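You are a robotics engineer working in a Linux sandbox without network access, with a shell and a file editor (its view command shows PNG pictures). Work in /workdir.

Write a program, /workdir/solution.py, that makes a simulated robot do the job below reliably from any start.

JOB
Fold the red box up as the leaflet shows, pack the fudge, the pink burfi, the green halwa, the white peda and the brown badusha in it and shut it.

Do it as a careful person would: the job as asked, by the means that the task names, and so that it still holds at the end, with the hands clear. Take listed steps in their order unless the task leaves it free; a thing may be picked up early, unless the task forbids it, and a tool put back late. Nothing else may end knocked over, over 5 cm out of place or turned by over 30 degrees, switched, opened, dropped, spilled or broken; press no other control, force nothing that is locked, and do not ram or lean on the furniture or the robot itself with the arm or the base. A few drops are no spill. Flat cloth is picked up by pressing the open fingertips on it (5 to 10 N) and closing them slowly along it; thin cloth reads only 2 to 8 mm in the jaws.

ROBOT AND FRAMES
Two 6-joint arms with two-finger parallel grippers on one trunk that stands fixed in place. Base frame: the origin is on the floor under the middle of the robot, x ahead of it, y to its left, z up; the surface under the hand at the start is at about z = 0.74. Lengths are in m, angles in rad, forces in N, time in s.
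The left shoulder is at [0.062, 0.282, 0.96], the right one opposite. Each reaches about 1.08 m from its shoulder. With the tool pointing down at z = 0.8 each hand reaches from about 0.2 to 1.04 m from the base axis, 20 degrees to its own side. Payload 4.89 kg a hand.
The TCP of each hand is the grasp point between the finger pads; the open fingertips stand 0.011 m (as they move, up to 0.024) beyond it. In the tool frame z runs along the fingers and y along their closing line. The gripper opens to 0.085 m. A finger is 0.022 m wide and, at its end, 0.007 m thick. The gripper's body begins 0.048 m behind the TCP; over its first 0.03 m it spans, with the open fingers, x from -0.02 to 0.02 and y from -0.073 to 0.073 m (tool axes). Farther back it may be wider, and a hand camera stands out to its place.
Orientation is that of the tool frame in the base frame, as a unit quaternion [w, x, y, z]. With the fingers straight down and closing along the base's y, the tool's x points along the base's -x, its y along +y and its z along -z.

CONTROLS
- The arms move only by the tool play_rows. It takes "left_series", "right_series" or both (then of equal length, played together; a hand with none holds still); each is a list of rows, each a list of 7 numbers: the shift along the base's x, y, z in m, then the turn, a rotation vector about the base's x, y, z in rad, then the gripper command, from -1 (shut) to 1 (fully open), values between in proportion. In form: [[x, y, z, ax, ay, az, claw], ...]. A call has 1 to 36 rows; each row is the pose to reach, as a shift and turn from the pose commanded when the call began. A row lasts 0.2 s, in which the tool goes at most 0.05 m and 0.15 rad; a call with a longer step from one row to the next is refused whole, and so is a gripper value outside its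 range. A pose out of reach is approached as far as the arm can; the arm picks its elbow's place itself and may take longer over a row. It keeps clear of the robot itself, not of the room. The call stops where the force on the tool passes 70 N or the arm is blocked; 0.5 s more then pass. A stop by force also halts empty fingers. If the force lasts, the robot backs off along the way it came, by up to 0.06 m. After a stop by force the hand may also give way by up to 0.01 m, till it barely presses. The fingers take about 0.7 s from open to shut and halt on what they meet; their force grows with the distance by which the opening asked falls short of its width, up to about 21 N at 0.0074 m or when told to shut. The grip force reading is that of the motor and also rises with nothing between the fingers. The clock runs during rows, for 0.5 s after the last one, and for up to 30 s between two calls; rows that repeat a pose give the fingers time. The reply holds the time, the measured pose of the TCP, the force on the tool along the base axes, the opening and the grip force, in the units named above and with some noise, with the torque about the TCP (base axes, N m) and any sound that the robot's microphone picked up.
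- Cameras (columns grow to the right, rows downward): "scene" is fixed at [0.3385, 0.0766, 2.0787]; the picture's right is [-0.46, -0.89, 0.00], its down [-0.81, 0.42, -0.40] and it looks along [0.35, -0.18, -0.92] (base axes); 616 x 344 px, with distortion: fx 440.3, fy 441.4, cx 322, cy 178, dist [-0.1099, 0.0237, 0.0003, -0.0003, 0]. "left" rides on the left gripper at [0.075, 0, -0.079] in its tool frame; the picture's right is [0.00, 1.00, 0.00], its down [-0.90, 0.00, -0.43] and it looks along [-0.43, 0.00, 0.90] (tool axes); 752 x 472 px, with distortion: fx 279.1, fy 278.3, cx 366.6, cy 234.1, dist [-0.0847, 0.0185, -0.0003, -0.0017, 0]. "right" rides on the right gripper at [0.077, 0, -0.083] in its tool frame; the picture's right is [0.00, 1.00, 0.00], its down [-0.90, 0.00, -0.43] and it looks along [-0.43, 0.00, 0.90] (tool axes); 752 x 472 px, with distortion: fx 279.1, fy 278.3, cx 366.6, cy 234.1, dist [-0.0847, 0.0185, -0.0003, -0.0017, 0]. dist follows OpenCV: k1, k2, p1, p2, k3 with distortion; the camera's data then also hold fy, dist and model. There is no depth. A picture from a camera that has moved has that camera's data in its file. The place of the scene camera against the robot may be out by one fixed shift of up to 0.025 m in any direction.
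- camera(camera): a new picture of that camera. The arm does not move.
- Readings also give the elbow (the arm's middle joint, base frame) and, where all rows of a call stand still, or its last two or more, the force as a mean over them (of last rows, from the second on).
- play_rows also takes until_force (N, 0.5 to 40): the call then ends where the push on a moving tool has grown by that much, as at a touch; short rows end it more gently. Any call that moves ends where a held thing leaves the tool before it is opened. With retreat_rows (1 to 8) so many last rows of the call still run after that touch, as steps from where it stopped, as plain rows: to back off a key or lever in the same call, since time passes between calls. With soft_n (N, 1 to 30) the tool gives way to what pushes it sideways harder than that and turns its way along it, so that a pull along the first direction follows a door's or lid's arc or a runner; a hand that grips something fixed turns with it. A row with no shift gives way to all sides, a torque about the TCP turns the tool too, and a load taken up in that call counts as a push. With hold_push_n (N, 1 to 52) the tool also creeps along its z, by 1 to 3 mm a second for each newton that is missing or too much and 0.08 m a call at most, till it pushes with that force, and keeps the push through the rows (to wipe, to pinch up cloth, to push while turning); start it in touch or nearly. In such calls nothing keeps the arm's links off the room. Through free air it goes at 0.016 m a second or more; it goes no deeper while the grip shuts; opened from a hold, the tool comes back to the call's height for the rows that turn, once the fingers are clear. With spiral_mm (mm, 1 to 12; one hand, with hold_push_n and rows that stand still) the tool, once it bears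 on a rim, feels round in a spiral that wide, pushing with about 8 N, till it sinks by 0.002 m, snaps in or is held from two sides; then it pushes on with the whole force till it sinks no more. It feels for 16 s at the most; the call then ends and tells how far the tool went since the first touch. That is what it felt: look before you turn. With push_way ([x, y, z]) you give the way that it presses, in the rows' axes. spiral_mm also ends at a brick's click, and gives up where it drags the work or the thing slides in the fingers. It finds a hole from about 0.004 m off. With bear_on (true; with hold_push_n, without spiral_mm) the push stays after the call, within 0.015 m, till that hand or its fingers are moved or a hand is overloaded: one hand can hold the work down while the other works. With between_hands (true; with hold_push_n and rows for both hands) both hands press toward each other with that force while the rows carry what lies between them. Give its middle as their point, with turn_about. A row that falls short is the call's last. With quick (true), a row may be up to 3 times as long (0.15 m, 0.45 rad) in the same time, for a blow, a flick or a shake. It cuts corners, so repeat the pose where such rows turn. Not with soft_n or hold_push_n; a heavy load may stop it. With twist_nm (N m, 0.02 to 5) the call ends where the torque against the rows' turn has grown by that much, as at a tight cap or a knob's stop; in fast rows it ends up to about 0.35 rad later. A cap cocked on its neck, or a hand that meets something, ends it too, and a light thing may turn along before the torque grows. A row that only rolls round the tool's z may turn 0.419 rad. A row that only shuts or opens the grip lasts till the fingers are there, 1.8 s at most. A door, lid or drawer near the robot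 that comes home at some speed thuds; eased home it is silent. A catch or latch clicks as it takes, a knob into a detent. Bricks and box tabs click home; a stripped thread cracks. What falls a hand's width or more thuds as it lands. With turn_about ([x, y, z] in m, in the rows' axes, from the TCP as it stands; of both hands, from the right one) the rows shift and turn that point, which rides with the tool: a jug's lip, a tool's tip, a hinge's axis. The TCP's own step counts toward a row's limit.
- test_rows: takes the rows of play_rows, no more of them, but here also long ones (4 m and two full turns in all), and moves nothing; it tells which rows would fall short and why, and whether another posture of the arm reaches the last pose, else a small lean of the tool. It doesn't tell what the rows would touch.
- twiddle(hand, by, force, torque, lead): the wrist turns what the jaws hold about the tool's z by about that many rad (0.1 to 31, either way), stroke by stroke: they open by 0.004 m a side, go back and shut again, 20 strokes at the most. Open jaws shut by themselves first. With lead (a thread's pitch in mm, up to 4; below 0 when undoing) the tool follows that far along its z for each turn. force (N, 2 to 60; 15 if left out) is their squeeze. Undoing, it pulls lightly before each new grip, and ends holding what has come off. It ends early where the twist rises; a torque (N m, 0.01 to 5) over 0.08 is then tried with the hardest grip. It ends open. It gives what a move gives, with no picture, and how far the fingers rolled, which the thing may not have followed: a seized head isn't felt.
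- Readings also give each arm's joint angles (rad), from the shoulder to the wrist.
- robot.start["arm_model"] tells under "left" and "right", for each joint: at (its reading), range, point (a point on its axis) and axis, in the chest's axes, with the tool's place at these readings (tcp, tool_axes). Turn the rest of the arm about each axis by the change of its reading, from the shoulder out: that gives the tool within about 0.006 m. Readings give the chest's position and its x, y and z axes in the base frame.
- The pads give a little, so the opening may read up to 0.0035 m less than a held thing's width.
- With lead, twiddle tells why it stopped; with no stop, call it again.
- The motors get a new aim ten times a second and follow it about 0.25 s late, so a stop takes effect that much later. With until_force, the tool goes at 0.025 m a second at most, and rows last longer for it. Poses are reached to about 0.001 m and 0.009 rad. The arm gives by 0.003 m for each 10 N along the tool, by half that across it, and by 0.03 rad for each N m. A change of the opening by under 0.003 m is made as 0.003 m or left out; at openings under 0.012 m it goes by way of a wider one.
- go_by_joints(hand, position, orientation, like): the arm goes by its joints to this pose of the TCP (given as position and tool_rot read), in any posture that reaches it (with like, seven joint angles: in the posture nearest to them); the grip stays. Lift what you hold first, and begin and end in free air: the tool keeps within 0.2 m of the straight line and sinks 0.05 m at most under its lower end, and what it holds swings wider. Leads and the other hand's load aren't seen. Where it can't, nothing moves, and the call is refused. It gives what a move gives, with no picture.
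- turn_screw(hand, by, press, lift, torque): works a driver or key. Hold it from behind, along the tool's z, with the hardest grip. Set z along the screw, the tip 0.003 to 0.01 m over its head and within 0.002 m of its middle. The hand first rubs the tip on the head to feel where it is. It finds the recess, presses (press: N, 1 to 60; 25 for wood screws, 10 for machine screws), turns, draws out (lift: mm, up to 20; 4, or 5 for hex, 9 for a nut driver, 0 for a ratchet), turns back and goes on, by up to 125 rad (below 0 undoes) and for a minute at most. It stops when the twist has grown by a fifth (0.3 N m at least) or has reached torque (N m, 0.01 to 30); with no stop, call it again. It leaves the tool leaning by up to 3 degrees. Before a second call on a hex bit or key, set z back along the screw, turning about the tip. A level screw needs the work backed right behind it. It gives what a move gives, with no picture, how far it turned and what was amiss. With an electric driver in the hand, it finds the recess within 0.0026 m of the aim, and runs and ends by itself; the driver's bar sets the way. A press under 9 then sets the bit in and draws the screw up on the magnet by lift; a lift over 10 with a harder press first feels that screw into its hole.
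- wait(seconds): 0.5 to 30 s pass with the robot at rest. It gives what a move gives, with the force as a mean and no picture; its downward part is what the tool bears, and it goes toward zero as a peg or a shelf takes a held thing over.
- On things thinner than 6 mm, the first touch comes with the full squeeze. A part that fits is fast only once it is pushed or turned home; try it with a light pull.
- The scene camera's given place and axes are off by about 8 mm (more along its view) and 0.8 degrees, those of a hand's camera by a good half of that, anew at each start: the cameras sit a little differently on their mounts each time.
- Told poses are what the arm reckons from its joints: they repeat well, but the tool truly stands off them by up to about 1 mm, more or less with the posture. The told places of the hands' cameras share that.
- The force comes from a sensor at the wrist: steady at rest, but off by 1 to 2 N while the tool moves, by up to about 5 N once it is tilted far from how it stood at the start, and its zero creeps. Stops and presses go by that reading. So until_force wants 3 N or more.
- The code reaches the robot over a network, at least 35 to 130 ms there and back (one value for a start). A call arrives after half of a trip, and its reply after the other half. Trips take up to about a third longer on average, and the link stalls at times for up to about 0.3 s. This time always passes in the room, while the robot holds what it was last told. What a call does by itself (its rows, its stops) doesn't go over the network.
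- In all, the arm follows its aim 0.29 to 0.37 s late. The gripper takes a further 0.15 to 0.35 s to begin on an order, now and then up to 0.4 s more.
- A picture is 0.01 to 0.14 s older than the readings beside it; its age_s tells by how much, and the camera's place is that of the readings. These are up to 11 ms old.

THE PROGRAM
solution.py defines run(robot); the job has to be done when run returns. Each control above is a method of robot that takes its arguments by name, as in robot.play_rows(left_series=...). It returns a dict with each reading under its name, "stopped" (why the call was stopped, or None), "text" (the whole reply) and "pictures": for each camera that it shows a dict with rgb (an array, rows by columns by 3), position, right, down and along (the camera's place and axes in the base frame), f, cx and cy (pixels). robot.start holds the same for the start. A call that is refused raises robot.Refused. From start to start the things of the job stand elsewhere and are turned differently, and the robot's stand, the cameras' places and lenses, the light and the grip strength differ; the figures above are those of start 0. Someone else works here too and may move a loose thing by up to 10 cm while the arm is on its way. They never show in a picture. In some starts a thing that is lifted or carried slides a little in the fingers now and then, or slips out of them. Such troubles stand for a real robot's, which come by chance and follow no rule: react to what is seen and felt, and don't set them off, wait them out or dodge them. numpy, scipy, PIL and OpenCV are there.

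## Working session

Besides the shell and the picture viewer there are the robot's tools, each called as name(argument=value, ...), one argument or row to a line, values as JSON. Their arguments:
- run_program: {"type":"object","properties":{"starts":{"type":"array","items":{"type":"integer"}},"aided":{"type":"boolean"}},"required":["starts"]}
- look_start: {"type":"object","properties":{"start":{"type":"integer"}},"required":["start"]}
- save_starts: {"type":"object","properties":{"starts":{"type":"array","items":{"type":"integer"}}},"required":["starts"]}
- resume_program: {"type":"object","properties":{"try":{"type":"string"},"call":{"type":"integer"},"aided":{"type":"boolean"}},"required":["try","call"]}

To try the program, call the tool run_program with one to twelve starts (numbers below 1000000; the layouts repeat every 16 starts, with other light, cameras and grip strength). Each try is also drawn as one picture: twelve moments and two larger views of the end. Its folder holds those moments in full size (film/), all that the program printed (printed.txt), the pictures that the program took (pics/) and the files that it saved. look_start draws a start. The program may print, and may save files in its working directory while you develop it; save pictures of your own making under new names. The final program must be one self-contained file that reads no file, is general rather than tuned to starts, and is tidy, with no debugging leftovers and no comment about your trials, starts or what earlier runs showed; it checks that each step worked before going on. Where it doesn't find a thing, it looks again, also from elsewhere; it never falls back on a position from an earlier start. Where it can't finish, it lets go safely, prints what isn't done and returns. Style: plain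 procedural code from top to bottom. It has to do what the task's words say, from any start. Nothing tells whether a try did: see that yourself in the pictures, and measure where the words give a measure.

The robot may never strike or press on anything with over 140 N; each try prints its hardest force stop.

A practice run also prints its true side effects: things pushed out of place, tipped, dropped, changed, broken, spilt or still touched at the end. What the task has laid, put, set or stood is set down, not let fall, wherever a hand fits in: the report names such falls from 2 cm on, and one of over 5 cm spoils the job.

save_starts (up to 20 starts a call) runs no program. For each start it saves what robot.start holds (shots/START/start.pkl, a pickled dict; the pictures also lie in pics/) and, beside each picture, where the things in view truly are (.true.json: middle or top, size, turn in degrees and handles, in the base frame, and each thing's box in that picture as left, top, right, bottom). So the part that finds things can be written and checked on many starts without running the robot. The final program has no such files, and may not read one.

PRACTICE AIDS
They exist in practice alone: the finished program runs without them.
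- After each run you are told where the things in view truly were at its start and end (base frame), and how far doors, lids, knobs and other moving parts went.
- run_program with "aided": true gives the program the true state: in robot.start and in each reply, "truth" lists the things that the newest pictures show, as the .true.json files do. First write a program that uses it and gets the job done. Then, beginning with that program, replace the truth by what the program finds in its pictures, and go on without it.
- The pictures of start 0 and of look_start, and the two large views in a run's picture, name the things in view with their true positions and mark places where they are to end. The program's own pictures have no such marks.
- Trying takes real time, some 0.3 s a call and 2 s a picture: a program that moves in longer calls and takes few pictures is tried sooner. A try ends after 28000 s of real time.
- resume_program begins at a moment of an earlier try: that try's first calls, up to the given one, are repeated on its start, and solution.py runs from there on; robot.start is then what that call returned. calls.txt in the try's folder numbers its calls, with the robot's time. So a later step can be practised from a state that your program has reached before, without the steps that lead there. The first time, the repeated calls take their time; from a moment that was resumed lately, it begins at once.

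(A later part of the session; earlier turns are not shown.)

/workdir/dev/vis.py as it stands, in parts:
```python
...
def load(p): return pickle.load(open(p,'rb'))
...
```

```bash
cd /workdir && cat src/10_motion.py && cat src/30_fold.py
```

```text
"""Fold the sweet box as its leaflet shows, pack the five sweets in it and shut it.

Places on the box are given in its own frame, in mm: u runs from the front wall (-) to the lid (+),
v across it (+ away from the robot) and z up from the table. Azimuths are degrees from u toward v.
"""
import cv2
import numpy as np
from scipy.optimize import least_squares
from scipy.spatial.transform import Rotation

HANDS = ("left", "right")
UP = np.array([0.0, 0.0, 1.0])
DOWN = np.diag([-1.0, 1.0, -1.0])
TABLE_Z = 0.74
FULL_OPEN = 85.0

world = {}


class Trouble(Exception):
    """A step that did not work and cannot be put right."""


# ---------------------------------------------------------------- geometry

def sin(degrees):
    return np.sin(np.radians(degrees))


def cos(degrees):
    return np.cos(np.radians(degrees))


def heading(azimuth):
    return np.array([cos(azimuth), sin(azimuth), 0.0])


def turn(axis, degrees):
    return Rotation.from_rotvec(np.radians(degrees) * np.asarray(axis, float)).as_matrix()


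def turn_between(start, end):
    return Rotation.from_matrix(end @ start.T).as_rotvec()


def wrap(degrees, period=360.0):
    return (degrees + period / 2) % period - period / 2


def box_axes():
    return turn(UP, world["box"][2])


def on_box(point, box=None):
    """The base-frame place of a point given in mm in the frame of the box, which stands at (x, y, yaw)."""
    x, y, yaw = world["box"] if box is None else box
    return np.array([x, y, world["table"]]) + np.asarray(point, float) @ turn(UP, yaw).T / 1000


def in_box(place):
    return (np.asarray(place) - on_box([0, 0, 0])) @ box_axes() * 1000


def attitude(camera, lean=0.0, toward=0.0, yaw=None):
    """Tool axes with the camera on the side `camera` and the wrist leaning by `lean` to the side `toward`."""
    yaw = world["box"][2] if yaw is None else yaw
    return turn(heading(yaw + toward + 90), lean) @ turn(UP, yaw + camera + 180) @ DOWN


def tip_reach(opening):
    """How far the fingertips stand beyond the TCP, in m, at this opening in mm."""
    return np.interp(opening, [0, 20, 42.5, 65, 85], [0.024, 0.0236, 0.0217, 0.0174, 0.011])


def tips_at(point, axes, opening=0.0, box=None):
    """The pose (TCP, axes, opening) that has the middle between the fingertips at this point of the box."""
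    return on_box(point, box) - axes[:, 2] * tip_reach(opening), axes, opening


# ---------------------------------------------------------------- moving the arms

def measured(hand):
    reply = world["reply"]
    w, x, y, z = reply[hand + "_tool_rot"]
    return np.array(reply[hand + "_position"]), Rotation.from_quat([x, y, z, w]).as_matrix()


def tips(hand):
    """Where the fingertips are, in the frame of the box."""
    place, axes = measured(hand)
    return in_box(place + axes[:, 2] * tip_reach(opening_of(hand)))


def opening_of(hand):
    return world["reply"][hand + "_grip_width"] * 1000


def force(hand):
    return np.array(world["reply"][hand + "_ft_force"])


def resync(hand):
    """Take the measured pose for the commanded one, where the two have come apart."""
    place, axes = measured(hand)
    aim, aim_axes, opening = world[hand]
    if np.linalg.norm(turn_between(axes, aim_axes)) < 0.02:
        axes = aim_axes
    world[hand] = (place if np.linalg.norm(place - aim) > 0.0012 else aim, axes, opening)


def play(routes, step=40.0, swing=7.5, loaded=False, **options):
    """Lead each hand of `routes` through its poses, in rows of at most `step` mm and `swing` degrees.

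    `loaded` says that the hands end up bearing on something. Returns why the move was stopped, or None.
    """
    rows = {hand: [] for hand in routes}
    last = {hand: world[hand] for hand in routes}
    for index in range(max(len(route) for route in routes.values())):
        goal = {hand: route[min(index, len(route) - 1)] for hand, route in routes.items()}
        shift = {hand: goal[hand][0] - last[hand][0] for hand in routes}
        spin = {hand: turn_between(last[hand][1], goal[hand][1]) for hand in routes}
        need = [max(np.linalg.norm(shift[hand]) * 1000 / step, np.degrees(np.linalg.norm(spin[hand])) / swing)
                for hand in routes]
        count = max(1, int(np.ceil(max(need) - 1e-6)))
        for hand in routes:
            for part in np.arange(1, count + 1) / count:
                rows[hand].append((last[hand][0] + shift[hand] * part,
                                   Rotation.from_rotvec(spin[hand] * part).as_matrix() @ last[hand][1], goal[hand][2]))
        last = goal
    for first in range(0, len(next(iter(rows.values()))), 36):
        series = {}
        for hand in routes:
            place, axes, _ = world[hand]
            batch = rows[hand][first:first + 36]
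            series[hand + "_series"] = [[*map(float, p - place), *map(float, turn_between(axes, a)),
                                         float(np.clip(2 * o / FULL_OPEN - 1, -1, 1))] for p, a, o in batch]
            world[hand] = batch[-1]
        world["reply"] = reply = world["robot"].play_rows(**series, **options)
        world["heard"] += reply["text"]
        for hand in routes:
            if reply["stopped"] or not loaded or "hold_push_n" in options:
                resync(hand)
        if reply["stopped"]:
            return reply["stopped"]
    return None


def move(hand, *poses, **options):
    return play({hand: poses}, **options)


def shifted(hand, shift):
    """The hand's commanded pose, shifted by so many mm along the axes of the box."""
    place, axes, opening = world[hand]
    return place + box_axes() @ np.asarray(shift, float) / 1000, axes, opening


def go(hand, *poses, **options):
    """A move through free air that has to arrive."""
    stopped = move(hand, *poses, **options)
    if not stopped and np.linalg.norm(measured(hand)[0] - poses[-1][0]) > 0.0012:
        stopped = move(hand, poses[-1])
    if stopped or np.linalg.norm(measured(hand)[0] - poses[-1][0]) > 0.004:
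        raise Trouble(f"the {hand} hand did not get to its place ({stopped or 'out of reach'})")


def travel(hand, pose, height=110.0):
    """Rise till the fingertips are `height` mm over the table, cross over and come down to the pose."""
    place, axes, opening = world[hand]
    level = world["table"] + height / 1000 + 0.024
    over = [np.array([*p[:2], max(p[2], level)]) for p in (place, pose[0])]
    go(hand, (over[0], axes, opening), (over[1], pose[1], pose[2]), pose)


def feel(hand, way, reach, newtons=4.0):
    """Creep up to `reach` mm along `way` (box axes) till the fingers touch something."""
    return bool(move(hand, shifted(hand, np.asarray(way, float) * reach), step=1.5, until_force=newtons))


def push_way(way):
    return [float(part) for part in box_axes() @ np.asarray(way, float)]


def press_down(hand, spot, axes, newtons=45.0):
    """Set the shut fingers on the card at `spot` and leave them pressing on it."""
    edge = 11 * abs(axes[2, 0]) + 6.5 * abs(axes[2, 1])
    travel(hand, tips_at([*spot, 9 + edge], axes))
    if not feel(hand, -UP, 14):
        raise Trouble("no card under the holding hand")
    move(hand, *[world[hand]] * 6, hold_push_n=newtons, push_way=push_way(-UP), bear_on=True)


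def let_up(hand, height=30.0):
    move(hand, shifted(hand, UP * (height + 15)), step=10)


# ---------------------------------------------------------------- folding

def slide_blank(goal):
    """Drag the flat blank to the pose `goal` with one hand pressing on each end."""
    spots = {"left": [-110, 0], "right": [200, 0]}
    axes = {"left": attitude(-90, 25, 135 + 90, -90), "right": attitude(-90, 10, -90, -90)}
    for hand in HANDS:
        travel(hand, tips_at([*spots[hand], 14], axes[hand]))
        if not feel(hand, -UP, 16):
            raise Trouble("no card under the sliding hand")
    start = np.array(world["box"])
    change = np.array([goal[0] - start[0], goal[1] - start[1], wrap(goal[2] - start[2])])
    count = int(max(np.hypot(*change[:2]) / 0.02, abs(change[2]) / 4)) + 1
    routes = {}
    for hand in HANDS:
        place, spot = world[hand][0], [*spots[hand], 0]
        routes[hand] = [world[hand]] * 3 + [(place + on_box(spot, start + change * part) - on_box(spot), axes[hand], 0.0)
                                            for part in np.arange(1, count + 1) / count]
    play(routes, step=12, hold_push_n=7, push_way=push_way(-UP))
    play({hand: [shifted(hand, UP * 40)] for hand in HANDS}, step=10)
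    world["box"] = tuple(goal)


def raise_edge(hand, hinge, out, length, axes, top=45.0, newtons=16.0):
    """Bend a flat flap up by `top` degrees by the friction of the fingers' back, pressed against its edge.

    The flap's crease runs through `hinge` (u, v), and it lies `length` mm from there toward the azimuth `out`.
    """
    hinge, way = np.array([*hinge, 0.0]), heading(out)
    travel(hand, tips_at(hinge + way * (length + 14) + UP * 7, axes))
    if not feel(hand, -UP, 14, 3):
        raise Trouble("no table beside the flap")
    if not feel(hand, -way, 16):
        raise Trouble("no edge where the flap should end")
    move(hand, *[world[hand]] * 5, hold_push_n=newtons, push_way=push_way(-way))
    angles = np.linspace(0, top, int(top / 7) + 1)
    for low, high in zip(angles, angles[1:]):
        middle = (low + high) / 2
        chord = (UP * cos(middle) - way * sin(middle)) * length * np.radians(high - low)
        move(hand, shifted(hand, chord), step=np.linalg.norm(chord) / 4, hold_push_n=newtons,
             push_way=push_way(-way * cos(middle) - UP * sin(middle)))
    move(hand, shifted(hand, way * (length * (1 - cos(top)) + 24)), step=8)


def over_fold(hand, hinge, out, length, axes, start=16.0, end=170.0):
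    """Sweep a raised flap over, far enough for it to spring back to upright."""
    hinge, way = np.array([*hinge, 1.5]), heading(out)
    route = []
    for angle in np.arange(start, 90, 8):
        across = length * cos(angle) + 1.5 * sin(angle) + 11
        route.append(hinge + way * across + UP * max(1.0, length * sin(angle) - np.interp(angle, [15, 50], [13, 10])))
    for angle in np.linspace(90, end, 11):
        radius = length - 9
        corner = way * (radius * cos(angle) + 6.5 * sin(angle)) + UP * (radius * sin(angle) - 6.5 * cos(angle))
        route.append(hinge + corner + way * 6 - UP * 5)
    go(hand, tips_at(route[0] + way * 14 + UP * 25, axes), tips_at(route[0] + way * 12, axes))
    move(hand, *[tips_at(point, axes) for point in route], step=8, loaded=True)
    back = route[:-12:-2] + [route[-11] + way * 25]
    move(hand, *[tips_at(point, axes) for point in back], tips_at(back[-1] + UP * 40, axes), step=12)


def fold_ear(end, side, axes, reach=140.0):
    """Sweep the ear at this end (-1 front, 1 back) of this side (-1 near, 1 far) round into the box."""
    hinge = np.array([78.5 * end, 76.5 * side, 20.0])
    route = [hinge + 38 * np.array([end * cos(angle), -side * sin(angle), 0]) for angle in np.linspace(-45, reach, 14)]
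    route = [route[0] + [0, side * 14, 0]] + route
    travel("right", tips_at(route[0], axes), 85)
    move("right", *[tips_at(point, axes) for point in route], step=10, loaded=True)
    back = route[-2:4:-2]
    move("right", *[tips_at(point, axes) for point in back], tips_at(back[-1] + UP * 55, axes), step=15)


def fold_sides():
    press_down("left", (-50, 0), attitude(-90, 35, 200))
    for side in (-1, 1):
        raise_edge("right", (10, 76.5 * side), 90 * side, 51, attitude(0))
        over_fold("right", (55, 76.5 * side), 90 * side, 51, attitude(-90))


def fold_ears():
    for side in (-1, 1):
        fold_ear(1, side, attitude(-90))
    for side in (1, -1):
        let_up("left")
        press_down("left", (-170, -45 * side), attitude(-90, 25, 195), 35)
        fold_ear(-1, side, attitude(0))
    let_up("left")
```

```bash
cd /workdir && cat dev/wrap.py dev/exp.py dev/vis.py mk.sh lg; ls runs; ls runs/017_start3; ls v
```

```text
# ================= development wrapper =================
import pickle, sys
np.set_printoptions(suppress=True, linewidth=200)
TRUE = {}
SHORTN = {'right side': 'RS', 'left side': 'LS', 'right front ear': 'RFE', 'left front ear': 'LFE', 'right back ear': 'RBE', 'left back ear': 'LBE',
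          'front wall': 'FW', 'wall top': 'WT', 'inner wall': 'IW', 'back wall': 'BW', 'lid': 'LID', 'lid flap': 'FLAP', 'right lid wing': 'RW', 'left lid wing': 'LW'}
LOG = []
class Spy:
    def __init__(s, robot):
        s.r = robot; s.start = robot.start; s.Refused = robot.Refused; s.n = 0; s.shown = {}
        s.take(robot.start)
    def take(s, r):
        for t in r.get('truth', []): TRUE[t['name']] = t
    def __getattr__(s, name):
        f = getattr(s.r, name)
        def call(**kw):
            r = f(**kw); s.n += 1; s.take(r)
            fr = sys._getframe(1); names = []
            while fr and fr.f_code.co_name != 'run':
                if fr.f_code.co_name not in ('play', 'move', 'go', '<listcomp>'): names.append(fr.f_code.co_name)
                fr = fr.f_back
            line = '%d t%.0f %s ' % (s.n, r.get('clock', 0), '<'.join(names[:2]))
            if name == 'camera':
                pickle.dump(dict(pic=r['pictures'][kw['camera']], truth=r.get('truth'), box=world.get('box'), reply={k: v for k, v in world['reply'].items() if k not in ('pictures', 'truth')}, by=names), open('c%03d.pkl' % s.n, 'wb'))
                line += 'CAM ' + kw['camera'] + ' '
            elif 'box' in world:
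                for h in HANDS:
                    if h + '_series' in kw or name == 'wait':
                        w, x, y, z = r[h + '_tool_rot']; A = Rotation.from_quat([x, y, z, w]).as_matrix()
                        p = in_box(np.array(r[h + '_position']) + A[:, 2] * tip_reach(r[h + '_grip_width'] * 1000))
                        line += '%s(%.1f %.1f %.1f) F(%.1f %.1f %.1f) ' % (h[0], *p, *(box_axes().T @ r[h + '_ft_force']))
                        if r[h + '_grip_width'] > 0.001: line += 'w%.1f g%.1f ' % (r[h + '_grip_width'] * 1000, r[h + '_finger_force'])
            for t in r.get('truth', []):
                if t['name'] == 'red box' and 'box' in world: v = '(%.0f %.0f %.0f y%.0f t%.0f)' % (*in_box(t['centre']), wrap(t['yaw'] + 90 - world['box'][2]), t['tilt']); k = 'box'
                elif 'now' in t: v = '%d' % round(t['now']); k = SHORTN.get(t['name'][8:], t['name'])
                else: continue
                if s.shown.get(k, '0') != v: line += '%s=%s ' % (k, v); s.shown[k] = v
            extra = [l for l in r['text'].split('\n') if not l.startswith(('left_', 'right_', 'chest', 'clock', 'truth', 'pictures', 'taken')) and 'joints allow' not in l]
            line += ' '.join(extra).replace('the force on the tool changed by as much as was asked; the commanded pose now lies on the row\'s line, as far along as the tool got', 'touch').replace('stopped in row', 'STOP')[:170]
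            LOG.append(line); open('log.txt', 'a').write(line + '\n')
            return r
        return call

def begin(robot):
    robot = Spy(robot)
    world.update(robot=robot, reply=robot.start, table=TABLE_Z, heard='')
    if 'left_position' not in robot.start: world['reply'] = robot.wait(seconds=0.5)
    for hand in HANDS:
        o = opening_of(hand)
        world[hand] = (*measured(hand), 0.0 if o < 2 else min(o, 85.0))
    return robot

def true_box():
    t = TRUE['red box']
    world['box'] = (t['centre'][0], t['centre'][1], wrap(t['yaw'] + 90))
    for k, a in (('red box front wall', 0), ('red box back wall', 180), ('red box lid', 180)):
        if k in TRUE and False: pass

def see(*cams):
    for c in cams: world['robot'].camera(camera=c)

def angles():
    print({SHORTN[k[8:]]: round(t['now']) for k, t in TRUE.items() if 'now' in t and k[8:] in SHORTN})

def run(robot):
    begin(robot); true_box()
    slide_blank((0.785, -0.20, -90))
    go('right', tips_at([30, 40, 220], attitude(-90))); see('right'); true_box(); print(world['box'])
    fold_sides()
    see('right', 'left'); angles()
    fold_ears()
    go('right', tips_at([30, 40, 220], attitude(-90))); see('right'); angles()
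import cv2, numpy as np, pickle
def load(p): return pickle.load(open(p,'rb'))
def project(pic, P):
    P=np.asarray(P,float)-np.array(pic['position'])
    z=P@np.array(pic['along']); x=P@np.array(pic['right'])/z; y=P@np.array(pic['down'])/z
    k1,k2,p1,p2,k3=pic['dist']; r2=x*x+y*y; s=1+k1*r2+k2*r2*r2+k3*r2**3
    u=x*s+2*p1*x*y+p2*(r2+2*x*x); v=y*s+p1*(r2+2*y*y)+2*p2*x*y
    return np.stack([pic['f']*u+pic['cx'], pic['fy']*v+pic['cy']],-1)
def ortho(pic,c,yaw,ur,vr,z,res):
    u,v=np.meshgrid(np.arange(*ur,res),np.arange(vr[1],vr[0],-res))
    a=np.array([np.cos(yaw),np.sin(yaw),0]);b=np.array([-np.sin(yaw),np.cos(yaw),0])
    P=np.array([c[0],c[1],z])+u[...,None]*a+v[...,None]*b
    q=project(pic,P).astype(np.float32)
    return cv2.remap(pic['rgb'][:,:,::-1].copy(),q[...,0],q[...,1],cv2.INTER_CUBIC)
#!/bin/bash
cd /workdir
if [ "$1" = final ]; then cat src/*.py > solution.py; else cat src/*.py dev/wrap.py dev/exp.py > solution.py; fi
python3 -m py_compile solution.py && wc -l solution.py
#!/bin/bash
# lg [from [to]] : log of the newest run
d=$(ls -d /workdir/runs/* | tail -1); sed -n "${1:-1},${2:-\$}p" $d/log.txt
002_start3
003_start3
004_start3
005_start3
006_start3
007_start3
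008_start3
009_start3
010_start3
011_start3
012_start3
013_start3
014_start3
015_start3
016_start3
017_start3
c008.pkl
c040.pkl
c041.pkl
calls.txt
film
film.png
log.txt
pics
printed.txt
solution.py
a.png
b.png
scenes0.png
scenes1.png
```

```bash
cd /workdir && ./lg; ls start0/pics runs/017_start3/pics runs/017_start3/film
```

```text
1 t4 travel<slide_blank l(-109.9 -0.1 14.3) F(-0.7 -0.1 2.2) box=(0 0 1 y0 t0) 
2 t6 feel<slide_blank l(-109.6 0.4 7.2) F(-0.6 0.4 2.8) box=(0 0 2 y0 t0) STOP 9 (left hand): touch
3 t10 travel<slide_blank r(200.7 0.1 14.1) F(0.5 -0.7 0.6) 
4 t12 feel<slide_blank r(200.7 0.1 4.9) F(0.3 -0.3 1.4) STOP 10 (right hand): touch
5 t16 slide_blank l(-38.1 6.9 7.1) F(-2.8 -0.1 5.5) r(253.2 -98.8 4.8) F(-1.2 1.6 5.8) box=(63 -26 2 y-15 t0) 
6 t18 slide_blank l(-37.6 6.5 44.4) F(-0.5 0.3 1.4) r(253.4 -99.8 41.3) F(0.0 -0.2 0.1) box=(64 -26 2 y-15 t0) 
7 t20  r(29.3 40.3 220.6) F(0.5 -0.0 -0.7) box=(-3 4 2 y5 t0) 
8 t0 see CAM right 
9 t22 travel<press_down l(-50.3 0.7 15.1) F(-2.1 -0.2 1.9) box=(0 0 2 y0 t0) 
10 t25 feel<press_down l(-50.6 0.5 7.4) F(-1.0 -0.5 3.2) box=(0 0 1 y0 t0) STOP 9 (left hand): touch
11 t27 press_down<fold_sides l(-50.4 0.6 5.5) F(-9.0 -8.6 45.2) 
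12 t32 travel<raise_edge r(10.4 -141.4 7.9) F(-0.0 -0.3 0.1) 
13 t34 feel<raise_edge r(10.0 -141.2 0.0) F(0.4 -0.6 0.6) box=(0 1 1 y0 t0) STOP 8 (right hand): touch
14 t37 feel<raise_edge r(10.0 -132.6 0.0) F(0.9 -2.6 0.3) STOP 9 (right hand): touch
15 t38 raise_edge<fold_sides r(10.4 -130.4 0.0) F(2.6 -13.2 3.6) box=(0 2 1 y0 t0) 
16 t40 raise_edge<fold_sides r(11.4 -128.4 4.2) F(4.3 -14.0 -0.7) box=(0 3 1 y0 t0) RS=5 
17 t42 raise_edge<fold_sides r(11.7 -126.2 11.3) F(4.3 -14.9 -0.9) box=(0 4 1 y0 t0) RS=13 
18 t43 raise_edge<fold_sides r(12.2 -122.8 17.5) F(6.2 -14.8 0.4) box=(-1 5 1 y1 t0) RS=20 
19 t45 raise_edge<fold_sides r(12.0 -119.5 24.4) F(6.1 -16.0 3.5) RS=29 
20 t46 raise_edge<fold_sides r(12.0 -115.5 30.8) F(4.8 -14.8 5.3) box=(-0 6 1 y1 t0) RS=37 
21 t48 raise_edge<fold_sides r(11.7 -109.4 37.1) F(4.6 -13.3 7.7) RS=47 
22 t50 raise_edge<fold_sides r(10.2 -144.8 34.6) F(0.5 0.3 -0.1) RS=19 
23 t53 over_fold<fold_sides r(54.8 -149.0 2.4) F(-0.0 -0.5 0.3) 
24 t58 over_fold<fold_sides r(54.9 -42.2 10.0) F(-0.4 -1.0 -0.1) 
25 t62 over_fold<fold_sides r(54.8 -114.0 78.1) F(0.5 -0.3 -0.9) box=(1 6 1 y1 t0) 
26 t66 travel<raise_edge r(9.8 141.8 7.2) F(0.0 -0.6 0.8) box=(0 5 1 y1 t0) 
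27 t68 feel<raise_edge r(9.7 141.4 0.0) F(0.2 -0.3 1.0) STOP 9 (right hand): touch
28 t70 feel<raise_edge r(10.3 139.0 0.1) F(0.3 0.7 0.2) STOP 4 (right hand): touch
29 t71 raise_edge<fold_sides r(11.0 136.9 1.5) F(2.0 13.4 0.0) LS=2 
30 t73 raise_edge<fold_sides r(11.7 135.1 8.0) F(3.5 12.9 -0.3) box=(0 4 1 y0 t0) LS=9 
31 t74 raise_edge<fold_sides r(12.0 133.0 14.6) F(4.0 15.4 -0.3) box=(0 3 1 y0 t0) LS=17 
32 t76 raise_edge<fold_sides r(11.8 129.8 21.8) F(4.2 14.4 2.0) LS=26 
33 t78 raise_edge<fold_sides r(12.0 125.9 28.2) F(4.1 14.3 4.3) LS=34 
34 t79 raise_edge<fold_sides r(12.2 121.0 34.5) F(3.9 13.0 6.5) LS=44 
35 t81 raise_edge<fold_sides r(12.2 115.1 39.8) F(4.5 11.5 7.9) LS=52 
36 t82 raise_edge<fold_sides r(9.9 149.0 33.2) F(0.2 -0.9 0.1) LS=23 
37 t86 over_fold<fold_sides r(55.2 149.4 3.3) F(-0.1 -0.3 0.5) 
38 t91 over_fold<fold_sides r(55.5 50.5 24.1) F(1.9 17.0 18.4) box=(1 2 1 y-1 t0) LBE=-39 LS=151 LFE=-39 
39 t94 over_fold<fold_sides r(54.6 114.5 78.7) F(0.3 -0.2 -0.3) LBE=-33 LS=82 LFE=-33 
40 t0 see CAM right 
41 t0 see CAM left 
42 t97 travel<fold_ear r(105.0 -116.9 20.1) F(0.1 -0.1 0.3) 
43 t101 fold_ear<fold_ears r(49.1 -51.4 20.0) F(0.3 0.2 0.3) 
44 t105 fold_ear<fold_ears r(114.9 -68.0 75.5) F(-0.0 -0.1 -0.6) 
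45 t107 travel<fold_ear r(104.7 117.8 20.3) F(0.1 -0.3 0.5) 
46 t111 fold_ear<fold_ears r(49.1 51.7 20.3) F(0.8 -0.7 0.1) LBE=156 LS=81 
47 t114 fold_ear<fold_ears r(115.0 69.1 75.3) F(-0.1 -0.5 -0.1) LBE=79 
48 t116 let_up<fold_ears l(-50.2 0.1 25.1) F(-1.6 -0.1 1.4) box=(0 1 2 y0 t0) LS=82 
49 t119 travel<press_down l(-170.3 -44.5 13.4) F(-1.0 -0.3 0.9) 
50 t121 feel<press_down l(-170.3 -44.5 5.9) F(-1.0 0.2 2.7) STOP 9 (left hand): touch
51 t123 press_down<fold_ears l(-170.2 -44.6 4.4) F(-4.4 -7.5 33.9) LS=81 
52 t127 travel<fold_ear r(-105.3 118.9 40.3) F(-0.8 -0.1 3.0) LFE=-32 IW=1 FW=-1 LS=80 stops so far: 1, the hardest at 74 N STOP 15 (right hand): the force on the tool passed its limit at 74 N (the readings are from after the stop); the commanded pose is no
runs/017_start3/film:
00_0s.png
01_12s.png
02_25s.png
03_32s.png
04_45s.png
05_58s.png
06_71s.png
07_86s.png
08_97s.png
09_105s.png
10_119s.png
11_127s.png

runs/017_start3/pics:
000_left.json
000_left.png
000_right.json
000_right.png
000_scene.json
000_scene.png
011_right.json
011_right.png
054_right.json
054_right.png
055_left.json
055_left.png

start0/pics:
000_left.json
000_left.png
000_right.json
000_right.png
000_scene.json
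000_scene.png
```

View /workdir/start0/pics/000_scene.png

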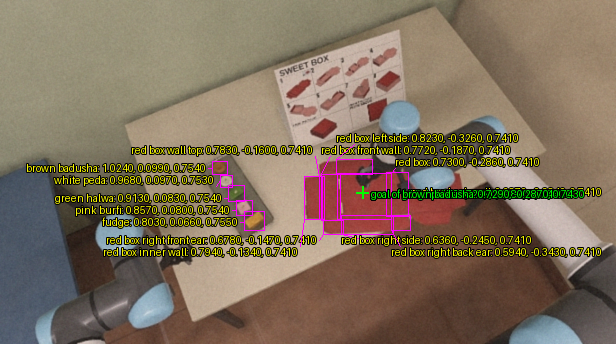

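View /workdir/runs/017_start3/film.png

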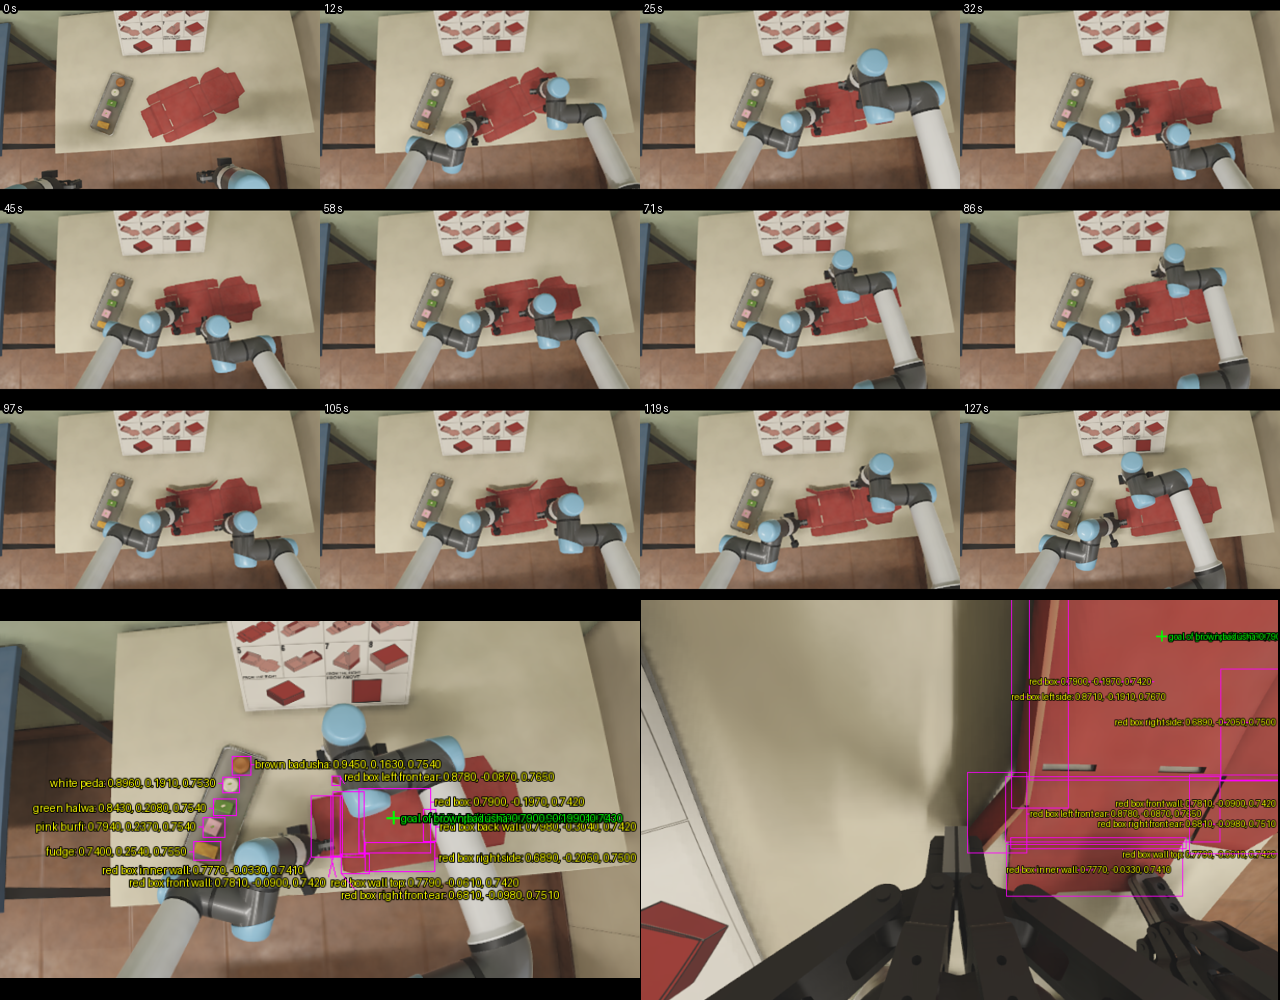

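```bash
cd /workdir && ls shots/1 shots/1/pics && python3 -c "
import json,glob
for s in range(16):
    T={}
    for f in sorted(glob.glob(f'shots/{s}/pics/*.true.json')):
        d=json.load(open(f))
        for t in (d if isinstance(d,list) else d['things']): T[t['name']]=t
    if s==1: print([ (k) for k in T]); print(T['fudge']); print(T['red box'])
    b=T.get('red box')
    print(s, b and ([round(x,3) for x in b['centre'][:2]], round(b['yaw']+90-360)), [(k[:2],[round(x,2) for x in T[k]['centre'][:2]]) for k in ('fudge','brown badusha') if k in T])
"
```

```text
shots/1:
pics
start.pkl

shots/1/pics:
000_left.json
000_left.png
000_left.true.json
000_right.json
000_right.png
000_right.true.json
000_scene.json
000_scene.png
000_scene.true.json
0 ([0.73, -0.286], -113) [('fu', [0.8, 0.07]), ('br', [1.02, 0.1])]
['red box', 'fudge', 'red box inside', 'pink burfi', 'green halwa', 'white peda', 'brown badusha', 'red box right back ear', 'red box right side', 'red box right lid wing', 'red box back wall', 'red box right front ear', 'red box lid', 'red box front wall', 'red box lid flap']
{'name': 'fudge', 'centre': [1.007, -0.049, 0.755], 'size': [0.056, 0.03, 0.022], 'yaw': 81.0, 'tilt': 0, 'foot_top_z': [0.744, 0.766], 'box': [293, 122, 310, 140]}
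{'name': 'red box', 'centre': [0.839, -0.295, 0.741], 'size': [0.153, 0.163, 0.003], 'yaw': -170.0, 'tilt': 0, 'foot_top_z': [0.74, 0.743], 'box': [256, 179, 345, 250]}
1 ([0.839, -0.295], -440) [('fu', [1.01, -0.05]), ('br', [0.79, -0.0])]
2 ([0.685, -0.332], -95) [('fu', [0.71, -0.03]), ('br', [0.87, 0.12])]
3 ([0.792, -0.128], -430) [('fu', [0.74, 0.25]), ('br', [0.94, 0.16])]
4 ([0.741, -0.166], -108) [('fu', [0.84, 0.23]), ('br', [1.01, 0.09])]
5 ([0.708, -0.151], -104) [('fu', [0.99, 0.06]), ('br', [0.79, 0.15])]
6 ([0.841, -0.171], -124) [('fu', [0.85, 0.18]), ('br', [1.01, 0.34])]
7 ([0.783, -0.029], -100) [('fu', [0.85, 0.25]), ('br', [1.06, 0.33])]
8 ([0.656, -0.122], -109) [('fu', [0.68, 0.4]), ('br', [0.77, 0.19])]
9 ([0.671, -0.302], -122) [('fu', [0.78, 0.2]), ('br', [0.96, 0.07])]
10 ([0.822, -0.221], -432) [('fu', [1.01, 0.16]), ('br', [0.8, 0.09])]
11 ([0.704, -0.08], -417) [('fu', [0.7, 0.34]), ('br', [0.91, 0.27])]
12 ([0.823, -0.153], -430) [('fu', [0.89, 0.33]), ('br', [0.77, 0.14])]
13 ([0.688, -0.304], -112) [('fu', [0.91, 0.14]), ('br', [0.72, 0.02])]
14 ([0.867, -0.215], -442) [('fu', [0.75, 0.05]), ('br', [0.8, 0.27])]
15 ([0.743, -0.096], -430) [('fu', [0.87, 0.12]), ('br', [0.93, 0.34])]
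```

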